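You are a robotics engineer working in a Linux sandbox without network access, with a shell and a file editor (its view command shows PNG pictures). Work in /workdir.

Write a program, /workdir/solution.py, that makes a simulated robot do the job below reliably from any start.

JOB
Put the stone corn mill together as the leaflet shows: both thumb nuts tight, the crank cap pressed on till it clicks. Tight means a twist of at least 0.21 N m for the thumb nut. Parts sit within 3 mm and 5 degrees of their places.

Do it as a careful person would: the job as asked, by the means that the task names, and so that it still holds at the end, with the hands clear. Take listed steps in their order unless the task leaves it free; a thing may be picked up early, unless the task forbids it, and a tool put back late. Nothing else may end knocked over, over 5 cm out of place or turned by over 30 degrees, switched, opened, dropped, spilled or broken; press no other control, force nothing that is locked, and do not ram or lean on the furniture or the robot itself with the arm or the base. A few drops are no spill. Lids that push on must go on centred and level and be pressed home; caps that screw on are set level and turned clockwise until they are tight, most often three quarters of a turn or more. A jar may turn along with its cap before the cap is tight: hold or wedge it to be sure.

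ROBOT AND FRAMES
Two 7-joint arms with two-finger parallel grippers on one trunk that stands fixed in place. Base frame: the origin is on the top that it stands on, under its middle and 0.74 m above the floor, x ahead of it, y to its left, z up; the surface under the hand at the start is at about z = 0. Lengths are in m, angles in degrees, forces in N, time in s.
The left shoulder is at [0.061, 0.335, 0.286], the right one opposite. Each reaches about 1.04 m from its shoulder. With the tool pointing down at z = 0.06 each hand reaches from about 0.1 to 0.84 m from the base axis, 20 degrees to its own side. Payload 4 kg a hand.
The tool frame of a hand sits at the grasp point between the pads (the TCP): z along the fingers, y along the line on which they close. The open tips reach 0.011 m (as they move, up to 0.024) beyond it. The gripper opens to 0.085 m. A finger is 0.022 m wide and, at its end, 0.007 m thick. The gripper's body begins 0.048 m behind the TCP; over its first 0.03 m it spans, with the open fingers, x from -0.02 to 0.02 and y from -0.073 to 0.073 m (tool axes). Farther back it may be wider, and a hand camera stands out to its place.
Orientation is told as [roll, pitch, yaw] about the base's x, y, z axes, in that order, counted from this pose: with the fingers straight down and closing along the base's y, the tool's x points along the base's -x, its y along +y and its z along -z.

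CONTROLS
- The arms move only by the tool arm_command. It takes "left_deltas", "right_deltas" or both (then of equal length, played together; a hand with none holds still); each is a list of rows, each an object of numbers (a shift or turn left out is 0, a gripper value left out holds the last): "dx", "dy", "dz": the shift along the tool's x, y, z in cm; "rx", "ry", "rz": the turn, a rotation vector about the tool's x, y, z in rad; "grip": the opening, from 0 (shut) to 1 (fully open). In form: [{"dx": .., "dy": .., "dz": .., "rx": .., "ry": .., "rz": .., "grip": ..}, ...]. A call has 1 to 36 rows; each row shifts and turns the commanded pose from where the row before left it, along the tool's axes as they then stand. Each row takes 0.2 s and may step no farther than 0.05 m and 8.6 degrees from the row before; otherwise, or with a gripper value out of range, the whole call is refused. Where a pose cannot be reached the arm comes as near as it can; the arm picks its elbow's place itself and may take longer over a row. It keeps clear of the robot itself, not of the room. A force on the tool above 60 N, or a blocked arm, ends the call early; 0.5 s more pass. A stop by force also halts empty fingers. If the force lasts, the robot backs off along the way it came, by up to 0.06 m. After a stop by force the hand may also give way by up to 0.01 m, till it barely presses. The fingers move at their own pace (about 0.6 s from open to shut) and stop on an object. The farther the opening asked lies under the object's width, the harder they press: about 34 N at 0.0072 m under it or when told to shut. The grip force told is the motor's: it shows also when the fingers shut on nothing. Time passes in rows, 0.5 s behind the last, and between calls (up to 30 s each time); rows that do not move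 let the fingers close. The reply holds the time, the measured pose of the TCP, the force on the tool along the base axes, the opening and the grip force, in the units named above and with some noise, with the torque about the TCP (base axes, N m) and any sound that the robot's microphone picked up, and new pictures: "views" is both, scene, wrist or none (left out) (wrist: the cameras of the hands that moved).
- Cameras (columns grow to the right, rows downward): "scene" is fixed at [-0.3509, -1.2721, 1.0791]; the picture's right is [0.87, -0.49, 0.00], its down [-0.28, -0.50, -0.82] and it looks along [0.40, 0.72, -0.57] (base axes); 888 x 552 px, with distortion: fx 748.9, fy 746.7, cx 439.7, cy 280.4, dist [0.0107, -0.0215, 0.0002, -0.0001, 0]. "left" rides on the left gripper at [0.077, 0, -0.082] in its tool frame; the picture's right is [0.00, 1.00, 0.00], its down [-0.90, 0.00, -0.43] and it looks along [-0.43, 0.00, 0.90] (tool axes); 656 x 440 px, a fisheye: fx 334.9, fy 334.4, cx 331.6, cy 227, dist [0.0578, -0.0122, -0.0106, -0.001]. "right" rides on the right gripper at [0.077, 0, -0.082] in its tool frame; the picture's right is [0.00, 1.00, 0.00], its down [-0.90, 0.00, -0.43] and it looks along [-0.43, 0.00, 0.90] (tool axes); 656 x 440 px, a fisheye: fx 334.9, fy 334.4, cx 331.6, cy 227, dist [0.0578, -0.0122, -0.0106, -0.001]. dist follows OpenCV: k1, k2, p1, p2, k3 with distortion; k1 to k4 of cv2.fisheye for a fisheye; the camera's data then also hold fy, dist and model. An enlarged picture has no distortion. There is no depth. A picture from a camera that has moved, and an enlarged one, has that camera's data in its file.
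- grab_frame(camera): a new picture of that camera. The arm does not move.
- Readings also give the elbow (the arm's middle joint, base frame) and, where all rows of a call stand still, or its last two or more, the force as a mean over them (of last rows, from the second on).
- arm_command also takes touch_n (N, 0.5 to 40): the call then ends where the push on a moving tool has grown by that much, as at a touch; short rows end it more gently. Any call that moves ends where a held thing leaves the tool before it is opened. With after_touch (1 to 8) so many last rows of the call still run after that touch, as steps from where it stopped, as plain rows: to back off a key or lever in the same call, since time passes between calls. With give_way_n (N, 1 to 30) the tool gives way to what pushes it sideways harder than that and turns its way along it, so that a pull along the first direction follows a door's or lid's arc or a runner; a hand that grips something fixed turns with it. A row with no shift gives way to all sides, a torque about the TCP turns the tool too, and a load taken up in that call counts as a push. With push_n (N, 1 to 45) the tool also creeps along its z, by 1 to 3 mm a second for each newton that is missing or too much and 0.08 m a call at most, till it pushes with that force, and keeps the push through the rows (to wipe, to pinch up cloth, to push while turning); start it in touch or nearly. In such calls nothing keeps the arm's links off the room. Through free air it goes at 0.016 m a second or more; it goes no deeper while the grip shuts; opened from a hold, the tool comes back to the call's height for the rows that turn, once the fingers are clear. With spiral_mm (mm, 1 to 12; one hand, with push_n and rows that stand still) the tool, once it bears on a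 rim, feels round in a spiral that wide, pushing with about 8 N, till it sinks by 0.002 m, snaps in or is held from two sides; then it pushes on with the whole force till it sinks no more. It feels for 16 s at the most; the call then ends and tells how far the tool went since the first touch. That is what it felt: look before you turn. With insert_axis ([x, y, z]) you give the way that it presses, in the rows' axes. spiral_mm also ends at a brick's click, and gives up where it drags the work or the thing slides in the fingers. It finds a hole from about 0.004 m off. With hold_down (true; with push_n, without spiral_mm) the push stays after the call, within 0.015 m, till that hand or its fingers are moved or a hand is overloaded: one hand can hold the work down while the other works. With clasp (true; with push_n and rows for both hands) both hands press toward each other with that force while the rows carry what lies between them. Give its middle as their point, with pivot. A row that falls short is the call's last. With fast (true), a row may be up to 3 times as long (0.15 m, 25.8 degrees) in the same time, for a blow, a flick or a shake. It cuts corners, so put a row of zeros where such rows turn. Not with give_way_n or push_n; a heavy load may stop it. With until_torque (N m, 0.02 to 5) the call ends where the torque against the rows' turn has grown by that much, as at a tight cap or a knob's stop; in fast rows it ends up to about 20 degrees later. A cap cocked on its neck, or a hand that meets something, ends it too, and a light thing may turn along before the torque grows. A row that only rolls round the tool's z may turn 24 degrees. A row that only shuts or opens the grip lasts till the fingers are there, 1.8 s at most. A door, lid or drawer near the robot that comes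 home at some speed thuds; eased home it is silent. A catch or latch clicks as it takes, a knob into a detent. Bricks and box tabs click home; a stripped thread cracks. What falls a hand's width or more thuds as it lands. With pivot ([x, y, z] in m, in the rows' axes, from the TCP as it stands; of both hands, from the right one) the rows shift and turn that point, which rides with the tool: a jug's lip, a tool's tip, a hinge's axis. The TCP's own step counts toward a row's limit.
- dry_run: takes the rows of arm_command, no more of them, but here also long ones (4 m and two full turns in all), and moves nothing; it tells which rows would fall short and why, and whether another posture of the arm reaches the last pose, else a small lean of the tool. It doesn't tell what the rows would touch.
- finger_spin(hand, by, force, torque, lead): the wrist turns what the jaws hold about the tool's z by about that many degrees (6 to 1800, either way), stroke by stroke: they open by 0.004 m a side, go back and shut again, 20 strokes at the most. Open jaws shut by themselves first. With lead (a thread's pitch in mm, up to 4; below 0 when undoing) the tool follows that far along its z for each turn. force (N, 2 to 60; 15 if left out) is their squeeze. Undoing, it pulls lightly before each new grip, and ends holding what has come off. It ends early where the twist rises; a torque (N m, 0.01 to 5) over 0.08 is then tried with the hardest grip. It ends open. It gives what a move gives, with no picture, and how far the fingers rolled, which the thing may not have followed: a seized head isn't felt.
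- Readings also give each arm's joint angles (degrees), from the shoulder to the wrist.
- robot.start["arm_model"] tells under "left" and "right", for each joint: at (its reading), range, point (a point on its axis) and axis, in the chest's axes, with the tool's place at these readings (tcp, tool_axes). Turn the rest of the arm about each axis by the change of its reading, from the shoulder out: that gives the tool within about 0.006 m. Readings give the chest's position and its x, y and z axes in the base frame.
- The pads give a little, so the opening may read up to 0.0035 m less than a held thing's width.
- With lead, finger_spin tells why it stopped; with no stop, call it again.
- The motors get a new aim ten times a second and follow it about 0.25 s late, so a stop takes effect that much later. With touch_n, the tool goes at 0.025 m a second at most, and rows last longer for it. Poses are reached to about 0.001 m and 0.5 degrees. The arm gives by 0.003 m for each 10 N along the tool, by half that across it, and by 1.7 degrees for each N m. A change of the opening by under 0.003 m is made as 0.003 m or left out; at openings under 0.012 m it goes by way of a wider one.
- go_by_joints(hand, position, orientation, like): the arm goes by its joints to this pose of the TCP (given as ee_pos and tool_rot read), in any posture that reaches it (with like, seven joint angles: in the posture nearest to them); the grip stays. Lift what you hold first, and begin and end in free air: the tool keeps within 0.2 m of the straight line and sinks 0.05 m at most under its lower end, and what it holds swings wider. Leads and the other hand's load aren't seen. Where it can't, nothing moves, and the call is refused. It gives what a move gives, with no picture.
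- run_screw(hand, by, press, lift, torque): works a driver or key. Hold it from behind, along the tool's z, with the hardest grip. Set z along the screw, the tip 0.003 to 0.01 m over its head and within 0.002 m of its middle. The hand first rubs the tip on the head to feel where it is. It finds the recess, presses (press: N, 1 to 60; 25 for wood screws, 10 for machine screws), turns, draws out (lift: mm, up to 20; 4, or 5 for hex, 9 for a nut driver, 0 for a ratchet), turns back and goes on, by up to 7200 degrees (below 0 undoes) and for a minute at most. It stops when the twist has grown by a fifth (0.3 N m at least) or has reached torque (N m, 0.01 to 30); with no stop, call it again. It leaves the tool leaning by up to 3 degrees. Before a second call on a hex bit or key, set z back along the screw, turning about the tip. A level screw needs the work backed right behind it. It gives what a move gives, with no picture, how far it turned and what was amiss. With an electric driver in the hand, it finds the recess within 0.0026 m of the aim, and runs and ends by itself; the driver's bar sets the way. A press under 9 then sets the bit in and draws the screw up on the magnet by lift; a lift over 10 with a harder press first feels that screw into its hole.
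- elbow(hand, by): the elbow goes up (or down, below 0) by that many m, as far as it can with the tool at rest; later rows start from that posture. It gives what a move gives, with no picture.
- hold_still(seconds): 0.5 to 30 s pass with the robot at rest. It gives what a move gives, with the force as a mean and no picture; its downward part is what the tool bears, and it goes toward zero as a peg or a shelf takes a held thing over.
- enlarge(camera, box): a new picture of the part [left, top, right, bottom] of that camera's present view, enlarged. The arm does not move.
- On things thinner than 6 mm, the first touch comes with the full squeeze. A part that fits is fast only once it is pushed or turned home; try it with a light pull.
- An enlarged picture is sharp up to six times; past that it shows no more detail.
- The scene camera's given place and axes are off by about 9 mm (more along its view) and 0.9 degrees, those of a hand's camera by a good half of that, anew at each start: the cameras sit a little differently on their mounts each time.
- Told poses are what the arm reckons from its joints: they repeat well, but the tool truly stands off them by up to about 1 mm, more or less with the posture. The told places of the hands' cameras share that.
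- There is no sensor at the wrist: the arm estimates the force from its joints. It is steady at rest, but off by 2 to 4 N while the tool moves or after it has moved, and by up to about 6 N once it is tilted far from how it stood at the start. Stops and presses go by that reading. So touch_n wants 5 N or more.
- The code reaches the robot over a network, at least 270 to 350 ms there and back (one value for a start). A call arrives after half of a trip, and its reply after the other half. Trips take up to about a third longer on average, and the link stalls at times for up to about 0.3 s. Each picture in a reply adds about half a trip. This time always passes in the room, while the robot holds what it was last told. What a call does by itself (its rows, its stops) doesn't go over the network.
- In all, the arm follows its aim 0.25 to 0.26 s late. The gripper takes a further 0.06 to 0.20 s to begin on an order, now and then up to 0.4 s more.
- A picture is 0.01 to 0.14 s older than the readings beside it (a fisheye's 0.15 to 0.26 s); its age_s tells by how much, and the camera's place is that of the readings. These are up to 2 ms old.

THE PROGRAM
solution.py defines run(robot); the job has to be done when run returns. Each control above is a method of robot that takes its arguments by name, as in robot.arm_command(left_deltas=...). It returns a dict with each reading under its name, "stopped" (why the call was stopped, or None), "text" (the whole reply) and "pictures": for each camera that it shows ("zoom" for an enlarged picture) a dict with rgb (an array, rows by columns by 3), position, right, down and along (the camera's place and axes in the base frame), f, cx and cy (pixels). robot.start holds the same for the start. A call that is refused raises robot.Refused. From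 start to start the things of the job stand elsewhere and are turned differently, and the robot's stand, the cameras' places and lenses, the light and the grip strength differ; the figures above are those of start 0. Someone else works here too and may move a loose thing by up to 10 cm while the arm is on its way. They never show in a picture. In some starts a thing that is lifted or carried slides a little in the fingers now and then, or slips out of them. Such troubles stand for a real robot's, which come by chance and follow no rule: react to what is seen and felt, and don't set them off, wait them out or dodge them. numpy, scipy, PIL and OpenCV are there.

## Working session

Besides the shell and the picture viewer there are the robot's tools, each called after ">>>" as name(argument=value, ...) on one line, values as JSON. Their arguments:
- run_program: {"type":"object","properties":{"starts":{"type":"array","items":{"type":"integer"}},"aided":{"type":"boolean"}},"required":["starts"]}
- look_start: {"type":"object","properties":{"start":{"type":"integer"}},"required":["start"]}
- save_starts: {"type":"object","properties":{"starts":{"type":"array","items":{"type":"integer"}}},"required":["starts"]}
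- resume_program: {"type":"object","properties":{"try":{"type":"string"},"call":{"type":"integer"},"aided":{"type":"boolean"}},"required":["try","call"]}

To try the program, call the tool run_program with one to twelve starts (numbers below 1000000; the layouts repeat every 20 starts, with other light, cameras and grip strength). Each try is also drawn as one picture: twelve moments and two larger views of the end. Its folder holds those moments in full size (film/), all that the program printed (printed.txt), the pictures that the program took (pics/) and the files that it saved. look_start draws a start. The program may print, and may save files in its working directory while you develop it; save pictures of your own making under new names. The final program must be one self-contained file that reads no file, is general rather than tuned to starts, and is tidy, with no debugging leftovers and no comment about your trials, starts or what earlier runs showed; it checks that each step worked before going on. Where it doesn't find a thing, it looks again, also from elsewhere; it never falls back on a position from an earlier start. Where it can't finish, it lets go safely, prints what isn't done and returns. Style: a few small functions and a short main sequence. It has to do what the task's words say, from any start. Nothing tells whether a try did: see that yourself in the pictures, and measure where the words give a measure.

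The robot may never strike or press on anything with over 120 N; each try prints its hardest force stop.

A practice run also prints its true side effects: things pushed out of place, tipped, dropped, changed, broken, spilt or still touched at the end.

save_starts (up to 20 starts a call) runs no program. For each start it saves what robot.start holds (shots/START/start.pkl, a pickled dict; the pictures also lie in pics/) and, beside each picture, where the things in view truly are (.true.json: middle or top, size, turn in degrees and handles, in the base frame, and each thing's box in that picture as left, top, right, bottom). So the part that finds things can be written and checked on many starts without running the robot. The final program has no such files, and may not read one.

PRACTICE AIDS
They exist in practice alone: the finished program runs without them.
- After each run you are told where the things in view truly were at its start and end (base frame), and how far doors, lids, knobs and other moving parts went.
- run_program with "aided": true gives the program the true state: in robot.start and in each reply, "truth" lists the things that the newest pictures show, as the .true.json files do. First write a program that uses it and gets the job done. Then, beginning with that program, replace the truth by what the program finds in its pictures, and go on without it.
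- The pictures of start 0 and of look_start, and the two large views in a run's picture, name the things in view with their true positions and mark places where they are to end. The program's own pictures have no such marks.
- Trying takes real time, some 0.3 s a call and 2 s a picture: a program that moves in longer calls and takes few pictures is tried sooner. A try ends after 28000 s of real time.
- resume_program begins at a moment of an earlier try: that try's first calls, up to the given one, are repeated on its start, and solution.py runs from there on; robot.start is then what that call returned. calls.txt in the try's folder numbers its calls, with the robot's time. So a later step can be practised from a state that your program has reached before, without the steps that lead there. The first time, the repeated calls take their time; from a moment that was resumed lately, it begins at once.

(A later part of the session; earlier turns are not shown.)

```bash
cd /workdir; cat src/a_geom.py src/b_shapes.py src/c_vision.py src/c_xsurvey.py
```

```text
"""Assemble the stone corn mill in the leaflet's order, guided by the hand cameras.

Poses are 4x4 matrices in the base frame (m, degrees); shapes are written in mm.
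"""
from dataclasses import dataclass
from itertools import product

import cv2
import numpy as np
from numpy.linalg import inv, norm
from scipy.spatial.transform import Rotation


class Trouble(Exception):
    """A step did not work out."""


class Missing(Trouble):
    """A part is not to be had where it was thought to be."""


# ------------------------------------------------------------------ geometry

def frame(at=(0, 0, 0), turn=(0, 0, 0)):
    """Pose from a place and a rotation vector in degrees."""
    pose = np.eye(4)
    pose[:3, :3] = cv2.Rodrigues(np.radians(np.array(turn, float)))[0]
    pose[:3, 3] = at
    return pose


def upright(at, yaw=0.0):
    return frame(at, (0, 0, yaw))


def tool(at, facing, tilt=0.0):
    """Fingers down, camera on the side `facing`, wrist leaning that way by `tilt`."""
    return upright(at, facing) @ frame(turn=(0, tilt, 0)) @ np.diag([1.0, -1, -1, 1])


def apply(pose, points):
    return np.asarray(points) @ pose[:3, :3].T + pose[:3, 3]


def raised(pose, by):
    return frame((0, 0, by)) @ pose


def turn_of(pose):
    return Rotation.from_matrix(pose[:3, :3]).as_rotvec(degrees=True)


def bearing(vector):
    return np.degrees(np.arctan2(vector[1], vector[0]))


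def heading(pose):
    return bearing(pose[:3, 0])


def lean(pose):
    """Angle between a part's axis and the vertical."""
    return np.degrees(np.arccos(np.clip(pose[2, 2], -1, 1)))


def lying(pose):
    return lean(pose) > 80


def leaning(pose):
    return lean(pose) > 1 and not lying(pose)


def wrap(angle, period=360):
    return (angle + period / 2) % period - period / 2


def inside(polygon, u, v):
    hit = np.zeros(u.shape, bool)
    for (a, b), (c, d) in zip(polygon, np.roll(polygon, 1, 0)):
        if b != d:
            hit ^= ((b > v) != (d > v)) & (u < a + (c - a) * (v - b) / (d - b))
    return hit


def segment(start, end):
    """Points along a straight edge, and its direction at each."""
    start, end = np.array(start), np.array(end)
    length = norm(end - start)
    points = np.linspace(start, end, int(6 + min(length, 0.06) * 400))[1:-1]
    return points, np.tile((end - start) / length, (len(points), 1))


class Lathe:
    """A solid of revolution, given by its (radius, height) profile."""

    def __init__(self, *profile, at=(0, 0)):
        self.profile, self.at = np.array(profile) / 1000, np.array([*at, 0]) / 1000

    def holds(self, points):
        return inside(self.profile, norm((points - self.at)[..., :2], axis=-1), points[..., 2])

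    def discs(self):
        return self.at + self.profile[:, 1:] * (0, 0, 1), self.profile[:, 0]

    def skin(self):
        a = np.radians(np.arange(0, 360, 30))
        return np.vstack([self.at + np.stack([r * np.cos(a), r * np.sin(a), z + 0 * a], 1) for r, z in self.profile])

    def edges(self, eye):
        towards = eye - self.at
        for (r, z), (next_r, next_z) in zip(self.profile, np.roll(self.profile, -1, 0)):
            if r > 0:
                a = np.linspace(0, 2 * np.pi, int(20 + r * 1500), endpoint=False)
                yield (self.at + np.stack([r * np.cos(a), r * np.sin(a), z + 0 * a], 1),
                       np.stack([-np.sin(a), np.cos(a), 0 * a], 1))
            if r == next_r and next_z > z and 0 < r < norm(towards[:2]):
                half = np.degrees(np.arccos(r / norm(towards[:2])))
                for side in (half, -half):
                    rim = upright(self.at, bearing(towards) + side)
                    yield segment(*apply(rim, [(r, 0, z), (r, 0, next_z)]))


class Block:
    """An upright box between two corners."""

    def __init__(self, low, high):
        self.low, self.high = np.array(low) / 1000, np.array(high) / 1000

    def holds(self, points):
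        return ((points > self.low) & (points < self.high)).all(-1)

    def grid(self, spacing):
        counts = np.ceil((self.high - self.low) / spacing).astype(int) + 1
        return np.stack(np.meshgrid(*map(np.linspace, self.low, self.high, counts)), -1).reshape(-1, 3)

    def discs(self):
        points = self.grid(0.012)
        return points, np.full(len(points), 0.001)

    def skin(self):
        points = self.grid((0.014, 0.014, 0.04))
        return points[((points == self.low) | (points == self.high)).any(1)]

    def edges(self, eye):
        (x0, y0, z0), (x1, y1, z1) = self.low, self.high
        corners = [(x0, y0), (x1, y0), (x1, y1), (x0, y1)]
        for a, b in zip(corners, corners[1:] + corners[:1]):
            yield segment((*a, z1), (*b, z1))
            if z1 - z0 > 0.01:
                yield segment((*a, z0), (*a, z1))


def skin(shape):
    """Points on a shape that stand for it when looking for collisions."""
    return np.vstack([solid.skin() for solid in shape])


def bottom(shape, pose):
    return apply(pose, skin(shape))[:, 2].min()


def hidden(shape, points, eye):
    """Which of the points the shape hides from the eye."""
    rays = (eye - points) / norm(eye - points, axis=1, keepdims=True)
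    samples = points[:, None] + rays[:, None] * np.geomspace(0.0006, 0.1, 50)[:, None]
    return np.any([solid.holds(samples).any(1) for solid in shape], 0)


def outline(shape, eye):
    """The shape's edge points that the eye sees, and their directions."""
    points, along = map(np.vstack, zip(*[edge for solid in shape for edge in solid.edges(eye)]))
    seen = ~hidden(shape, points, eye)
    return points[seen], along[seen]


# ------------------------------------------------------------------ the mill

BOARD = 0.012  # height of the parts board
STUD = 96  # from the mill's axis to each stud
PITCH = 0.00125  # of the studs' thread
TIGHT, HARD = 0.21, 0.5  # N m: what a thumb nut needs, and the most that it is given
HOLDER = (110, 165)  # the board's socket for the spindle, from the foot
DARK, BRASS, RED, ROUGH = 2, 3, 4, 5  # a survey's channels, after the two for edges

PLATE = [Block((-75, -115, 17), (75, 115, 18))]
FOOT = [Lathe((6.2, 18), (22, 18), (22, 53.4), (21.4, 54), (8.2, 54), (6.2, 52))] + [
    Lathe((0, 18), (11, 18), (11, 74), (4, 74), (4, 130.4), (3, 132), (0, 132), at=(0, y)) for y in (STUD, -STUD)]
FIXTURES = [Lathe((0, 0), (r, 0), (r, top), at=at) for at, r, top in (
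    [(HOLDER, 11, 35), ((30, 165), 8, 20), ((-130, -160), 6, 16), ((-130, -210), 6, 16)]  # on the board
    + [((-120, -495), 35, 62), ((-100, -585), 35, 62), ((0, 0), 75, 16), ((0, 60), 80, 16), ((0, -60), 80, 16)]
    + [((240 + 0.5 * z, y), 50, z) for z in (50, 120, 190, 255) for y in range(-330, 331, 60)])]  # the leaflet
ROBOT = np.array([(0.06, 0.33, 0.055, 0.4), (0.06, -0.33, 0.055, 0.4), (0, 0, 0.07, 0.4)])
ROOM = (0.34, 0.49)  # how far from the foot the wrist may go, for the walls
PLAY = 4.5  # how far the crank can droop or turn on the spindle's square
GAPE = 0.006  # room on each side of a part when the fingers come or go
PAN = [Lathe((23.5, 0), (73, 0), (76, 29.5), (74.5, 29.5), (71.5, 2), (25.5, 2), (25.5, 13.5), (23.5, 13.5))]
SPINDLE = [Lathe((0, 0), (6, 0), (6, 144), (0, 144)), Block((-3.85, -3.85, 144), (3.85, 3.85, 158.8)),
           Lathe((0, 159), (3, 159), (3, 167.8), (1.8, 169), (0, 169))]
HEAD = [Lathe((0, 132), (6, 132), (6, 144), (0, 144))] + SPINDLE[1:]
LOWER = [Lathe((6.5, 0), (50, 0), (50, 19.4), (12.8, 20), (12.6, 34), (7.5, 34), (6.5, 33))]
UPPER = [Lathe((14.5, 0), (50, 0), (50, 20.3), (26, 21.2), (26, 34.4), (25.4, 35), (15.5, 35), (14.5, 34))]
WORM = [Lathe((6.55, 0), (9.4, 0), (9, 58), (7.55, 58), (6.55, 57))]
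TUBE = [Lathe((6.55, 0), (9.1, 0), (9.1, 58), (7.55, 58), (6.55, 57))]  # the worm, when its sides show
SLEEVE = [Lathe((4.5, 0), (10, 0), (10, 35.8), (5.5, 36), (4.5, 35))]
HOPPER = [Lathe((13, 0), (16, 0), (16, 7), (58, 33.7), (58, 46), (55, 46), (55, 35), (13, 8))] + [
    solid for s in (1, -1) for solid in (
        Lathe((5, 0), (13.6, 0), (13.6, 5.6), (5.6, 5.6), (5, 4.4), at=(s * STUD, 0)),
        Block((min(s * 16, s * 86), -11, 0), (max(s * 16, s * 86), 11, 4)))]
NUT = [Lathe((4.35, 0), (9.5, 0), (9.5, 4), (13.5, 5), (13.5, 16), (13, 17), (4.35, 17))]
CRANK = [Lathe((0, 0), (12, 0), (12, 11.6), (0, 12)), Block((-4.3, -4.3, 11), (4.3, 4.3, 12)),
         Block((9, -8, 0), (90, 8, 8)), Lathe((0, 8), (12.6, 12), (12.6, 41), (0, 44), at=(81, 0))]
CAP = [Lathe((0, 0), (11, 0), (11, 14.2), (0, 16))]


@dataclass
class Grip:
    """Where a part may be gripped (mm, in its own frame)."""
    at: tuple  # how far down the fingertips reach
    width: float
    tilts: tuple = (0, 10, 20, 30, 40)
    facings: tuple = tuple(range(0, 360, 15))
    wobble: tuple = (0,)  # how far the part may tip or turn in this grip

    def pose(self, facing, tilt):
        sine = np.sin(np.radians(tilt))
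        at = np.array(self.at) / 1000 + (0, 0, 0.011 * (1 - abs(sine)) * abs(sine))
        return tool(at, facing, tilt) @ frame((-0.011 * sine, 0, -tip(self.width / 1000)))


class SideGrip(Grip):
    """A slanted grip for standing up a part that lies on its side; a corner of the fingertips reaches past its axis."""

    def pose(self, facing, tilt):
        corner = apply(upright(np.array(self.at) / 1000, facing), (-0.007 * np.sign(tilt), 0, 0))
        return tool(corner, facing, tilt) @ frame((0.011 * np.sign(tilt), 0, -tip(self.width / 1000)))


@dataclass(eq=False)
class Part:
    name: str
    shape: list
    tint: tuple  # its colour, and where that shows
    seat: tuple  # where its base belongs (mm, in the foot's frame)
    entry: float  # how far above the seat it may meet what it goes on to (mm)
    grip: Grip
    spare: Grip = None  # for moving it to where the proper grip is possible
    yaws: tuple = ()  # its headings on the seat; none if it is round
    turns: tuple = (0,)  # how far off its heading may be before a close look
    leans: tuple = (90,)  # how it may come to rest after a fall
    toppled: tuple = None  # its shape and tint when it lies, if they differ
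    pose: np.ndarray = None
    home: bool = False
    retaken: bool = False

    def falls(self, shape):
        """The stances in which it may end up after a fall: on the foot's plate, or leaning or lying on the board."""
        spins = range(0, 360 // len(self.yaws), 30) if self.yaws else [0]
        yield from (upright((0, 0, BOARD + 0.018), spin) for spin in spins)
        for tilt, yaw, spin in product(self.leans, range(0, 360, 15), spins):
            stance = upright((0, 0, 0), yaw) @ frame(turn=(0, -tilt, 0)) @ upright((0, 0, 0), spin)
            yield raised(stance, BOARD - bottom(shape, stance))


def parts():
    """The parts in the leaflet's order.

    Those on the spindle take up their play on the side away from the crank, which offsets its droop.
    """
    flat = (10, 22, 34, 46)
    return [
        Part('pan', PAN, (), (0, 0, 18), 36, Grip((0, 0, 4), 52, (0, 10)), leans=flat),
        Part('spindle', SPINDLE, (), (0, 0, 18), 70, Grip((0, 0, 106), 10, (0,)),
             yaws=(0, 90, 180, 270), turns=tuple(range(-40, 50, 10)), leans=()),
        Part('lower stone', LOWER, (), (2.3, 0, 54), 133, Grip((0, 0, 23.5), 25.5, (30, 35)), leans=flat),
        Part('upper stone', UPPER, (BRASS, Lathe((20, 35))), (0.7, 0, 74.5), 112.5, Grip((0, 0, 23.5), 52, (30, 35)),
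             leans=flat),
        Part('worm', WORM, (DARK, Lathe((2, 58))), (1, 0, 88), 99, Grip((0, 0, 37), 23, (0,)), Grip((0, 0, 30), 23),
             toppled=(TUBE, (ROUGH, Lathe(*[(6, z) for z in range(5, 54, 12)])))),
        *[Part('sleeve', SLEEVE, (DARK, Lathe((6, 30))), (0, y, 74), 58, Grip((0, 0, 16), 20)) for y in (STUD, -STUD)],
        Part('hopper', HOPPER, (), (0, 0, 110), 77, Grip((0, 56.5, 36.5), 4, (0,), (0, 180), (0, 3, -3)),
             yaws=(90, 270), turns=(0, 3, -3), leans=(15, 30)),
        *[Part('thumb nut', NUT, (BRASS, Lathe((11, 12))), (0, y, 115.5), 16.5, Grip((0, 0, 6), 27, (0,)),
               Grip((0, 0, 4), 27)) for y in (STUD, -STUD)],
        Part('crank', CRANK, (RED, Lathe((8, 12))), (1.5, 0, 162), 25, Grip((0, 0, 1.5), 24, (0,), (0, 180)),
             Grip((81, 0, 16), 26), yaws=(180,), turns=(0, 3, -3, 6, -6, 9, -9, 12, -12), leans=()),
        Part('cap', CAP, (DARK, Lathe((6, 12))), (1.7, 0, 177), 10, Grip((0, 0, 3), 22, (0,)), Grip((0, 0, 3), 22))]


SEARCH_ORDER = ('upper stone', 'pan', 'hopper', 'lower stone', 'crank', 'thumb nut', 'sleeve', 'worm', 'cap')

# ------------------------------------------------------------------ vision

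MOUNT = frame((0.077, 0, -0.082), (0, -25.5, 0)) @ upright((0, 0, 0), 90)  # camera in the tool's frame


def sample(image, pixels):
    u, v = np.moveaxis(pixels.astype('f4'), -1, 0)
    return cv2.remap(image, u, v, cv2.INTER_LINEAR)


class View:
    """A picture from a hand's camera, with the tool's pose when it was taken."""

    def __init__(self, picture, tool_pose, mount=MOUNT, fingers=()):
        self.lens, self.tool, self.mount, self.fingers = picture, tool_pose, mount, fingers
        self.rgb = picture['rgb'].astype('f4')

    def pixels(self, points):
        """Where points, given in the camera's frame, lie in the picture."""
        lens, (x, y, z) = self.lens, np.moveaxis(points, -1, 0)
        scale = 1 / np.maximum(z, 1e-6)
        if lens.get('model') == 'fisheye':
            r = np.hypot(x, y) + 1e-12
            angle = np.arctan2(r, z)
            scale = angle * np.polyval([*lens['dist'][::-1], 1], angle ** 2) / r
        return np.stack([lens['f'] * x * scale + lens['cx'],
                         lens.get('fy', lens['f']) * y * scale + lens['cy']], -1)

    def clear(self):
        """1 where the picture is not taken up by the fingers."""
        mask = np.ones(self.rgb.shape[:2], 'u1')
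        for solid in self.fingers:
            cv2.fillConvexPoly(mask, cv2.convexHull(self.pixels(apply(inv(self.mount), solid.skin())).astype('i4')), 0)
        return cv2.erode(mask, np.ones((13, 13)), borderValue=0).astype('f4')

    def trace(self, shape, pose):
        """The visible edge points of a shape at that pose in the camera's frame, their pixels and normals."""
        points, along = outline(shape, inv(pose)[:3, 3])
        pixels = self.pixels(apply(pose, points))
        tangents = self.pixels(apply(pose, points + 1e-4 * along)) - pixels
        normals = tangents[:, ::-1] * (-1, 1) / (norm(tangents, axis=1, keepdims=True) + 1e-12)
        seen = ((pixels > 3) & (pixels < np.array(self.rgb.shape[1::-1]) - 4)).all(1)
        if self.fingers:
            seen &= ~hidden(self.fingers, apply(MOUNT @ pose, points), MOUNT[:3, 3])
        return points[seen], pixels[seen], normals[seen]

    def snap(self, pixels, normals, reach):
        """How far along each normal the best edge lies, and how clear it is (0 to 1)."""
        image = cv2.GaussianBlur(self.rgb, (0, 0), max(0.8, reach / 10))
        steps = np.linspace(-reach, reach, 25)
        lines = pixels[:, None] + steps[:, None] * normals[:, None]
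        profile = sum(sample(image, lines + k * normals[:, None, ::-1] * (1, -1)) for k in (-2, 0, 2)) / 3
        slope = norm(profile[:, 2:] - profile[:, :-2], axis=2) * 6 / min(reach, 10)
        before, here, after = slope[:, :-2], slope[:, 1:-1], slope[:, 2:]
        peaks = here * (here >= before) * (here >= after)
        best = np.arange(len(pixels)), np.argmax(peaks * np.exp(-3 * (steps[2:-2] / reach) ** 2), 1)
        between = 0.5 * (before - after)[best] / np.minimum((before - 2 * here + after)[best], -1e-6)
        return steps[2 + best[1]] + np.clip(between, -1, 1) * reach / 12, peaks[best] ** 2 / (peaks[best] ** 2 + 9)

    def best_shift(self, pixels, normals, reach):
        """The shift of an outline, up to `reach` pixels, that lays it best on the picture's edges."""
        step = max(1.0, reach / 20)
        field = edge_field(self.rgb, step)
        shifts = np.mgrid[-20:21, -20:21].reshape(2, -1).T * reach / 20
        found = sample(field, pixels + shifts[:, None])
        return shifts[np.argmax((found * doubled(normals)).sum((1, 2)))]


def doubled(directions):
    """Directions at twice their angle, so that opposite ones agree."""
    x, y = np.moveaxis(directions, -1, 0)
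    return np.stack([x * x - y * y, 2 * x * y], -1)


def edge_field(rgb, blur):
    """The doubled direction across the edge at each pixel; clear edges have length 1."""
    image = cv2.GaussianBlur(rgb, (0, 0), max(0.8, blur / 2))
    slope = np.stack(np.gradient(image, axis=(1, 0)), -1) * max(1, blur / 2)
    return cv2.GaussianBlur(doubled(slope).sum(2) / ((slope ** 2).sum((2, 3))[..., None] + 16), (0, 0), blur / 1.5)


def fit(shape, views, place, slack, reach):
    """Lay the shape's edges on those in the views.

    place(values, view) is the shape's pose in that view's camera, `slack` tells how far from
    zero each value may lie, and `reach` (m) how far off the outline may be at first.
    Returns the values and the share of the outline that was found.
    """
    slack, values = np.array(slack, float), np.zeros(len(slack))
    for round_, window in enumerate((0, 14, 10, 7, 5, 4, 3, 3)):
        rows, misses, weights = [], [], []
        for view in views:
            pose = place(values, view)
            points, pixels, normals = view.trace(shape, pose)
            if len(points) < 10:
                continue
            per_m = view.lens['f'] / norm(apply(pose, points), axis=1).mean()
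            if round_ == 0:
                miss, weight = normals @ view.best_shift(pixels, normals, reach * per_m), np.ones(len(points))
            else:
                miss, weight = view.snap(pixels, normals, np.clip(window * per_m / 8000, 3, window))
            nudged = [view.pixels(apply(place(values + d, view), points)) for d in np.diag(slack / 100)]
            rows.append(((np.array(nudged) - pixels) * normals).sum(2).T * 100)
            misses.append(miss)
            weights.append(weight)
        if not rows:
            return values, 0.0
        rows, misses, weights = map(np.concatenate, (rows, misses, weights))
        step, left = np.zeros(len(slack)), misses
        for _ in range(5):
            trust = weights / (1 + (left / (window / 3 or 1e3)) ** 2) ** 2 / 20
            step = np.linalg.solve(rows.T * trust @ rows + np.eye(len(slack)),
                                   rows.T * trust @ misses - values / slack)
            left = misses - rows @ step
        values += step * slack
    return values, float(np.mean(weights * (abs(left) < 1.3)))


def refine(shape, views, guesses, axes, slack, reach, handicaps=0):
    """The pose near one of the guesses that fits the views best, and how well it does.

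    `slack` is for shifts along and turns about `axes`; unlikely guesses are given handicaps.
    """
    def moved(guess, values):
        return axes @ frame(values[:3], values[3:]) @ inv(axes) @ guess

    fits = [fit(shape, views, lambda v, view: inv(view.tool @ view.mount) @ moved(guess, v), slack, reach)
            for guess in guesses]
    best = np.argmax(np.array([quality for _, quality in fits]) - handicaps)
    return moved(guesses[best], fits[best][0]), fits[best][1]


def settle(shape, views, guesses, reach):
    """Like refine, for a thing at rest: it may be shifted and turned, and tipped only if it leans already."""
    slack = [reach, reach, *((0.005, 8, 8) if leaning(guesses[0]) else (1e-6, 1e-3, 1e-3)), 12]
    return refine(shape, views, guesses, frame(guesses[0][:3, 3]), slack, reach,
                  [2 * norm((guess - guesses[0])[:3, 3]) for guess in guesses])


def colours(rgb):
    """How dark, brassy, red and rough each pixel is (0 to 1), given its colour relative to the board's."""
    red, green, blue = np.moveaxis(np.log(rgb + 0.03), -1, 0)
    grain = cv2.GaussianBlur(abs(green - cv2.GaussianBlur(green, (0, 0), 1.2)), (0, 0), 1)
    return np.clip(np.dstack([-1.6 * np.maximum(red, green) - 0.5,
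                              3 * (green - blue) - 0.6 - 3 * np.maximum(red - green - 0.4, 0),
                              4 * (red - green) - 1, 25 * grain - 0.2]), 0, 1)


class Survey:
    """Several views, laid over each other on level planes above the bench."""
    STEP = 0.002
    GRID = np.moveaxis(np.mgrid[0.05:0.68:STEP, -0.68:0.68:STEP, 0:1], 0, -1)[:, :, 0]

    def __init__(self, views):
        self.views, self.layers = views, {}

    def layer(self, height):
        """The edge directions and colours that the views agree on at that height (mm)."""
        if height not in self.layers:
            total, weight = 0, 0.1
            for view in self.views:
                seen = apply(inv(view.tool @ view.mount), self.GRID + (0, 0, height / 1000))
                pixels = view.pixels(seen)
                image = sample(view.rgb / np.median(view.rgb[100:250], (0, 1)), pixels)
                trust = (sample(view.clear(), pixels) * (seen[..., 2] / norm(seen, axis=2)).clip(0) ** 2)[..., None]
                total, weight = total + trust * np.dstack([edge_field(image * 90, 1), colours(image)]), weight + trust
            self.layers[height] = (total / weight).astype('f4')
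        return self.layers[height]

    def match(self, points, wanted):
        """For each place, how well the layers show what is wanted at those points around it."""
        total, heights = 0, np.round(points[:, 2] * 500).astype(int) * 2
        cells = np.round(points[:, :2] / self.STEP).astype(int)
        reach = abs(cells).max()
        for height in set(heights):
            kernel = np.zeros((2 * reach + 1, 2 * reach + 1, 6), 'f4')
            np.add.at(kernel, tuple((cells[heights == height] + reach).T), wanted[heights == height])
            total = total + sum(cv2.filter2D(self.layer(height)[..., k], -1, kernel[..., k], borderType=0)
                                for k in range(6) if kernel[..., k].any())
        return total / len(points)

    def likeness(self, shape, tint, stance):
        """For each place, how much it looks like the shape in that stance."""
        points, along = outline(shape, apply(inv(stance), (0, 0, 1)))
        points, along = apply(stance, points), along @ stance[:3, :3].T
        level = abs(along[:, 2]) < 0.5
        score = self.match(points[level], np.pad(doubled(along[level, :2] * (1, -1)), ((0, 0), (0, 4))))
        if tint:
            patch = apply(stance, tint[1].skin())
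            score *= 0.3 + 0.7 * self.match(patch, np.tile(np.eye(6)[tint[0]], (len(patch), 1)))
        return score

    def rank(self, shape, tint, stances):
        """The best score and pose of each stance, the likeliest first; a stance comes with a map of its odds."""
        finds = []
        for stance, odds in stances:
            score = self.likeness(shape, tint, stance) * odds
            finds.append((score.max(), frame(self.GRID.reshape(-1, 3)[score.argmax()]) @ stance))
        return sorted(finds, key=lambda find: -find[0])

    def find(self, shape, tint, stances):
        """The pose that looks most like the shape, or None."""
        score, pose = self.rank(shape, tint, stances)[0]
        note('found', score, pose[:3, 3] * 1000, heading(pose))
        return pose if score > 0.2 else None
```

```bash
cd /workdir; cat src/d_hand.py src/e_plan.py
```

```text
# ------------------------------------------------------------------ arms

WRIST = 0.3095  # behind the TCP


def tip(width):
    """How far the fingertips reach beyond the TCP at that opening."""
    return 0.011 + 0.95 * (np.sqrt(0.0571 ** 2 - (width / 2 - 0.0049) ** 2) - 0.043)


def gripper(width):
    """The hand as boxes in the tool's frame: the fingers and their links, then the body and camera."""
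    half, end = width * 500, tip(width) * 1000
    finger = [(11, half, half + 8, end - 37, end), (14, half + 2, half + 22, end - 54, end - 37),
              (18, min(half + 2, 12), min(half + 40, 73), -70, end - 54)]
    return [Block((-x, min(s * a, s * b), back), (x, max(s * a, s * b), front))
            for s in (1, -1) for x, a, b, back, front in finger] + [
        Block((-18, -66, -100), (18, 66, -48)), Lathe((0, -200), (42, -200), (39, -100), (0, -100)),
        Block((-53, -18, -122), (-30, 18, -82)), Block((36, -8, -130), (66, 8, -102)),
        Block((64, -18, -116), (103, 18, -81)), Block((36, -46, -166), (86, 46, -141))]


def row(step):
    values = (*step[:3, 3] * 100, *np.radians(turn_of(step)))
    return dict(zip(('dx', 'dy', 'dz', 'rx', 'ry', 'rz'), map(float, values)))


class Hand:
    def __init__(self, robot, side):
        self.robot, self.side, self.reply = robot, side, robot.start
        self.sign = 1 if side == 'left' else -1
        self.shoulder = np.array([0.06, 0.33 * self.sign, 0.286])
        self.lens = View(robot.start['pictures'][side], None)
        self.mount = MOUNT  # refined by calibrate
        self.mill = None  # the foot's pose as this arm reckons it
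        self.aim = self.pose  # the commanded pose, from which rows count
        self.sounds = []

    def ask(self, control, **arguments):
        try:
            return getattr(self.robot, control)(**arguments)
        except self.robot.Refused as refusal:
            raise Trouble(f'{control} was refused: {refusal}')

    def call(self, control, **arguments):
        """Ask for a move, and keep track of the commanded pose; returns why it was stopped, if it was."""
        self.reply = self.ask(control, **arguments)
        self.sounds += filter(None, [self.reply.get('heard')])
        miss = inv(self.aim) @ self.pose
        lost = self.reply['stopped'] or norm(miss[:3, 3]) > 0.0015 or norm(turn_of(miss)) > 1
        self.aim = self.pose if lost else self.aim @ frame(miss[:3, 3] / 3, turn_of(miss) / 3)
        return self.reply['stopped']

    def read(self, name):
        return np.array(self.reply[f'{self.side}_{name}'])

    @property
    def pose(self):
        pose = frame(self.read('ee_pos'))
        pose[:3, :3] = Rotation.from_euler('xyz', self.read('tool_rot'), degrees=True).as_matrix() * (-1, 1, -1)
        return pose

    def posture(self, pose):
        """The joint angles that reach a pose with the elbow up."""
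        upper, fore = 0.4208, 0.3144
        wrist = apply(pose, (0, 0, -WRIST)) - self.shoulder
        far = np.clip(norm(wrist), 0.11, 0.735)
        lift = np.degrees(np.arccos(wrist[2] / norm(wrist))
                          - np.arccos((upper ** 2 + far ** 2 - fore ** 2) / (2 * upper * far)))
        bend = np.degrees(np.arccos((far ** 2 - upper ** 2 - fore ** 2) / (2 * upper * fore)))
        rest = inv(upright((0, 0, 0), bearing(wrist)) @ frame(turn=(0, lift + bend, 0))) @ pose
        roll, pitch = bearing(rest[:, 2]), lean(rest)
        spin = bearing((-rest[2, 0], rest[2, 1]))
        return wrap(np.array([-self.sign * bearing(wrist), lift, 0, bend,
                              self.sign * roll, pitch, self.sign * (spin + 180)]))

    def strain(self, pose):
        """How near a pose brings the arm to its limits: 1 is too near."""
        angles = self.posture(pose)
        return max(abs(angles[3] - 86) / 55, angles[5] / 110, abs(angles[6]) / 155, abs(angles[4]) / 80)

    def line(self, start, end, step, pace=8):
        """Poses along a line, at most `step` m and `pace` degrees apart, turning the way that the wrist allows."""
        arm = [bearing(pose[:3, 3] - self.shoulder) for pose in (start, end)]
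        spin = wrap(heading(end) - arm[1]) + arm[1] - wrap(heading(start) - arm[0]) - arm[0]
        rest = turn_of(inv(start) @ upright((0, 0, 0), -spin) @ end)
        shift = end[:3, 3] - start[:3, 3]
        count = int(max(norm(shift) / step, (abs(spin) + norm(rest)) / pace)) + 1
        return [upright(start[:3, 3] + share * shift, share * spin) @ frame(-start[:3, 3]) @ start
                @ frame(turn=share * rest) for share in np.arange(1, count + 1) / count]

    def send(self, rows, **options):
        return self.call('arm_command', **{f'{self.side}_deltas': rows}, **options)

    def follow(self, path, **options):
        for first in range(0, len(path) - 1, 36):
            piece = path[first:first + 37]
            self.aim = piece[-1]
            if self.send([row(inv(a) @ b) for a, b in zip(piece, piece[1:])], **options):
                break
        return self.reply['stopped'] or ''

    def move(self, *goals, step=0.03, **options):
        """Go through the goals, with a short rest at each; returns why it ended early, if it did."""
        path = [self.aim]
        for goal in goals:
            path += self.line(path[-1], goal, step) + [goal]
        stopped = self.follow(path, **options)
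        if 'left the tool' in stopped:
            raise Trouble('the part slipped out of the fingers')
        if 'blocked' in stopped or 'limit' in stopped:
            reached = np.argmin([norm((pose - self.pose) * (0.1, 0.1, 0.1, 1)) for pose in path])
            self.follow([self.aim] + self.line(self.aim, path[max(reached - 3, 0)], step))
            raise Trouble(f'the {self.side} arm met something and backed off')
        return stopped

    def go(self, *goals, step=0.03):
        """A move through free air, which has to arrive."""
        for way in (goals, goals[-1:]):
            self.move(*way, step=step)
            miss = inv(goals[-1]) @ self.pose
            if norm(miss[:3, 3]) < 0.002 and norm(turn_of(miss)) < 1.5:
                return
            if norm(miss[:3, 3]) > 0.015:
                break
        raise Trouble(f'the {self.side} arm did not get where it was to go')

    def swing(self, pose):
        """Go by the joints, into the elbow-up posture."""
        angles = Rotation.from_matrix(pose[:3, :3] * (-1, 1, -1)).as_euler('xyz', degrees=True)
        self.call('go_by_joints', hand=self.side, position=pose[:3, 3].tolist(), orientation=angles.tolist(),
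                  like=self.posture(pose).tolist())

    def set_fingers(self, width):
        self.send([{'grip': float(np.clip(width / 0.085, 0, 1))}, {}])

    def look(self, shape=None, pose=None, margin=0.01):
        """A picture of all that the camera sees, or an enlarged one of a shape at that pose."""
        if shape is None:
            picture = self.ask('grab_frame', camera=self.side)['pictures'][self.side]
        else:
            seen = inv(self.pose @ self.mount) @ pose
            points = apply(seen, outline(shape, inv(seen)[:3, 3])[0])
            pixels, rim = self.lens.pixels(points), margin / norm(points, axis=1).mean() * self.lens.lens['f']
            box = np.clip([pixels.min(0) - rim, pixels.max(0) + rim], 0, self.lens.rgb.shape[1::-1])
            if (box[1] - box[0]).min() < 20:
                return self.look()
            picture = self.ask('enlarge', camera=self.side, box=box.astype(int).ravel().tolist())['pictures']['zoom']
        return View(picture, self.pose, self.mount, gripper(self.read('width'))[:7])


# ------------------------------------------------------------------ planning

def aloft(pose):
    return raised(pose, max(0.25 - pose[2, 3], 0))


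def way_up(pose):
    """The direction in which the fingers come to a part in that pose, and leave it."""
    return np.array([0, 0, 1]) if lying(pose) else pose[:3, 2]


def posts(shape, pose):
    """A shape as upright cylinders: rows of x, y, radius and top."""
    rows = []
    for solid in shape:
        centres, radii = solid.discs()
        centres = apply(pose, centres)
        rows += [np.c_[centres[:, :2], radii, centres[:, 2] + radii * np.sin(np.radians(lean(pose)))]]
    return np.vstack(rows)


class Bench:
    """What is known of the mill, the parts and the things around them."""

    def __init__(self, robot):
        self.hands = [Hand(robot, 'left'), Hand(robot, 'right')]
        self.parts, self.mill, self.load = parts(), None, None

    def within(self, x, y):
        """The places of a survey that lie no farther than that from the foot's middle."""
        return (abs(apply(inv(self.mill), Survey.GRID))[..., :2] < (x, y)).all(2)

    def clear_of(self, others):
        """The places of a survey that are not taken up by those parts."""
        free = self.within(0.22, 0.45)
        for part in [part for part in others if part.pose is not None and not part.home]:
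            for *at, radius, _ in posts(part.shape, part.pose):
                free &= norm(Survey.GRID[..., :2] - at, axis=2) > radius + 0.007
        return free

    def identify(self, views):
        """Find the loose parts that stand upright, the easiest to tell first."""
        survey, free, board = Survey(views), self.clear_of([]) & ~self.within(0.078, 0.118), self.within(0.17, 0.395)
        for name in SEARCH_ORDER:
            for part in [part for part in self.parts if part.name == name and not part.home]:
                part.pose = survey.find(part.shape, part.tint, (
                    (upright((0, 0, z), yaw), free * odds) for z, odds in ((BOARD, board), (0, 0.8 * ~board))
                    for yaw in (range(0, 360, 5) if part.yaws else [0])))
                free &= self.clear_of([part])

    def fallen(self, part, near, views):
        """The likeliest poses of a part that has fallen near that place and does not stand on the board."""
        shape, tint = part.toppled or (part.shape, part.tint)
        closeness = 1 / (1 + (norm(Survey.GRID[..., :2] - near[:2], axis=2) / 0.15) ** 2)
        floor = self.clear_of([other for other in self.parts if other.name != part.name])
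        floor &= self.within(0.145, 0.37) & ~self.within(0.085, 0.125)

        def odds(stance):
            middle = apply(stance, skin(shape))[:, :2].mean(0) / Survey.STEP
            return closeness * (np.roll(floor, -middle.astype(int), (0, 1)) if lying(stance) else 1)

        finds = []
        for score, pose in Survey(views).rank(shape, tint, ((s, odds(s)) for s in part.falls(shape)))[:12]:
            closest = sorted(views, key=lambda view: norm((view.tool - pose)[:2, 3]))[:4]
            pose, quality = settle(shape, closest, [pose], 0.006)
            finds.append((score * quality ** 2, pose))
            note('fallen', score, quality, pose[:3, 3] * 1000, lean(pose), bearing(pose[:3, 2]))
        return [pose for _, pose in sorted(finds, key=lambda find: -find[0])[:3]]

    def obstacles(self, but=None):
        things = [(FOOT + FIXTURES, self.mill)] + [
            (part.shape, part.pose) for part in self.parts if part is not but and part.pose is not None]
        return np.vstack([posts(*thing) for thing in things] + [ROBOT])

    def gaps(self, points, obstacles):
        """For each point and obstacle, how far the point is beside it and above it."""
        beside = norm(points[:, None, :2] - obstacles[:, :2], axis=2) - obstacles[:, 2]
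        return beside, points[:, 2:] - obstacles[:, 3]

    def clearance(self, points, obstacles):
        return np.maximum(*self.gaps(points, obstacles)).min()

    def travel(self, hand, goal, load=None):
        """Rise over all that lies on the way, cross over and come down to the goal."""
        start, obstacles = hand.pose, self.obstacles(but=load and load.part)
        points = skin(gripper(hand.read('width')))
        if load:
            points = np.vstack([points, apply(load.held, skin(load.part.shape))])
        height = goal[2, 3] if load else 0
        for pose in [start] + hand.line(start, goal, 0.02):
            beside, above = self.gaps(apply(pose, points), obstacles)
            height = max(height, pose[2, 3] + 0.03 - above[beside < 0.015].min(initial=1))
        hand.go(*[raised(pose, max(height - pose[2, 3], 0)) for pose in (start, goal)], goal)

    def barred(self, hand, start, end):
        """Whether a move would take the wrist near a wall or the other shoulder, or the arm to its limits."""
        way = [start] + hand.line(start, end, 0.1)
        wrists = np.array([apply(pose, (0, 0, -WRIST)) for pose in way])
        return ((abs(apply(inv(self.mill), wrists))[:, :2] > ROOM).any()
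                or norm(wrists[:, :2] - hand.shoulder[:2] * (1, -1), axis=1).min() < 0.12
                or max(hand.strain(aloft(pose)) for pose in way) > 1.06)

    def choose(self, part, grip, places, pose=None):
        """The hand, grasp and place that leave the most room, both where the part is and where it goes."""
        pose = part.pose if pose is None else pose
        obstacles, points = self.obstacles(but=part), skin(gripper(grip.width / 1000 + 2 * GAPE))
        floor = min(bottom(part.shape, pose), BOARD)

        def cost(hand, place, hold):
            grasp = place @ hold
            strain = max(hand.strain(grasp), hand.strain(aloft(frame(way_up(place) * 0.08) @ grasp)))
            if strain > 1 or self.barred(hand, grasp, grasp) or apply(grasp, points)[:, 2].min() < floor + 0.001:
                return np.inf
            room, across = self.clearance(apply(grasp, points), obstacles), max(0, -hand.sign * grasp[1, 3] - 0.1)
            return np.inf if room < 0.001 else (
                strain ** 4 + (hand.posture(grasp)[6] / 130) ** 2 + 0.004 / room + 4 * across)

        options = []
        for hand, tilt in product(self.hands, grip.tilts):
            taking = {facing: cost(hand, pose, grip.pose(facing, tilt)) for facing in grip.facings}
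            for facing in sorted(taking, key=taking.get)[:None if part.yaws else 1]:
                hold = grip.pose(facing, tilt)
                options += [(taking[facing] + cost(hand, place, hold) + tilt / 40 + norm((place - pose)[:2, 3]),
                             hand, hold, place) for place in places(hand) if taking[facing] < np.inf]
        for total, hand, hold, place in sorted(options, key=lambda option: option[0]):
            if total < np.inf and not self.barred(hand, pose @ hold, place @ hold):
                return hand, hold, place
        return None

    def free_places(self, part, count=1):
        """Poses on so many free patches of the board, near the part and in easy reach."""
        obstacles, points = self.obstacles(but=part), skin(part.shape)

        def cost(place):
            room = self.clearance(apply(place, points), obstacles)
            near = min(norm((place[:3, 3] - hand.shoulder)[:2]) for hand in self.hands)
            return norm(place[:3, 3] - part.pose[:3, 3]) + 0.004 / max(room, 1e-6) + 5 * max(0, 0.3 - near)

        yaws = (135, 180, 225) if part.yaws else range(0, 360, 15)
        spots = [self.mill @ frame(spot) for spot in np.mgrid[-7:8, -18:19, 0:1].reshape(3, -1).T * 0.02]
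        if part.yaws:
            return sorted((spot @ upright((0, 0, 0), yaw) for spot in spots for yaw in yaws), key=cost)[:12]
        return [spot @ upright((0, 0, 0), yaw) for spot in sorted(spots, key=cost)[::6][:count] for yaw in yaws]


def seats(part, mill):
    """The poses in which a part is at home."""
    return [mill @ upright(np.array(part.seat) / 1000, yaw) for yaw in part.yaws or range(0, 360, 15)]
```

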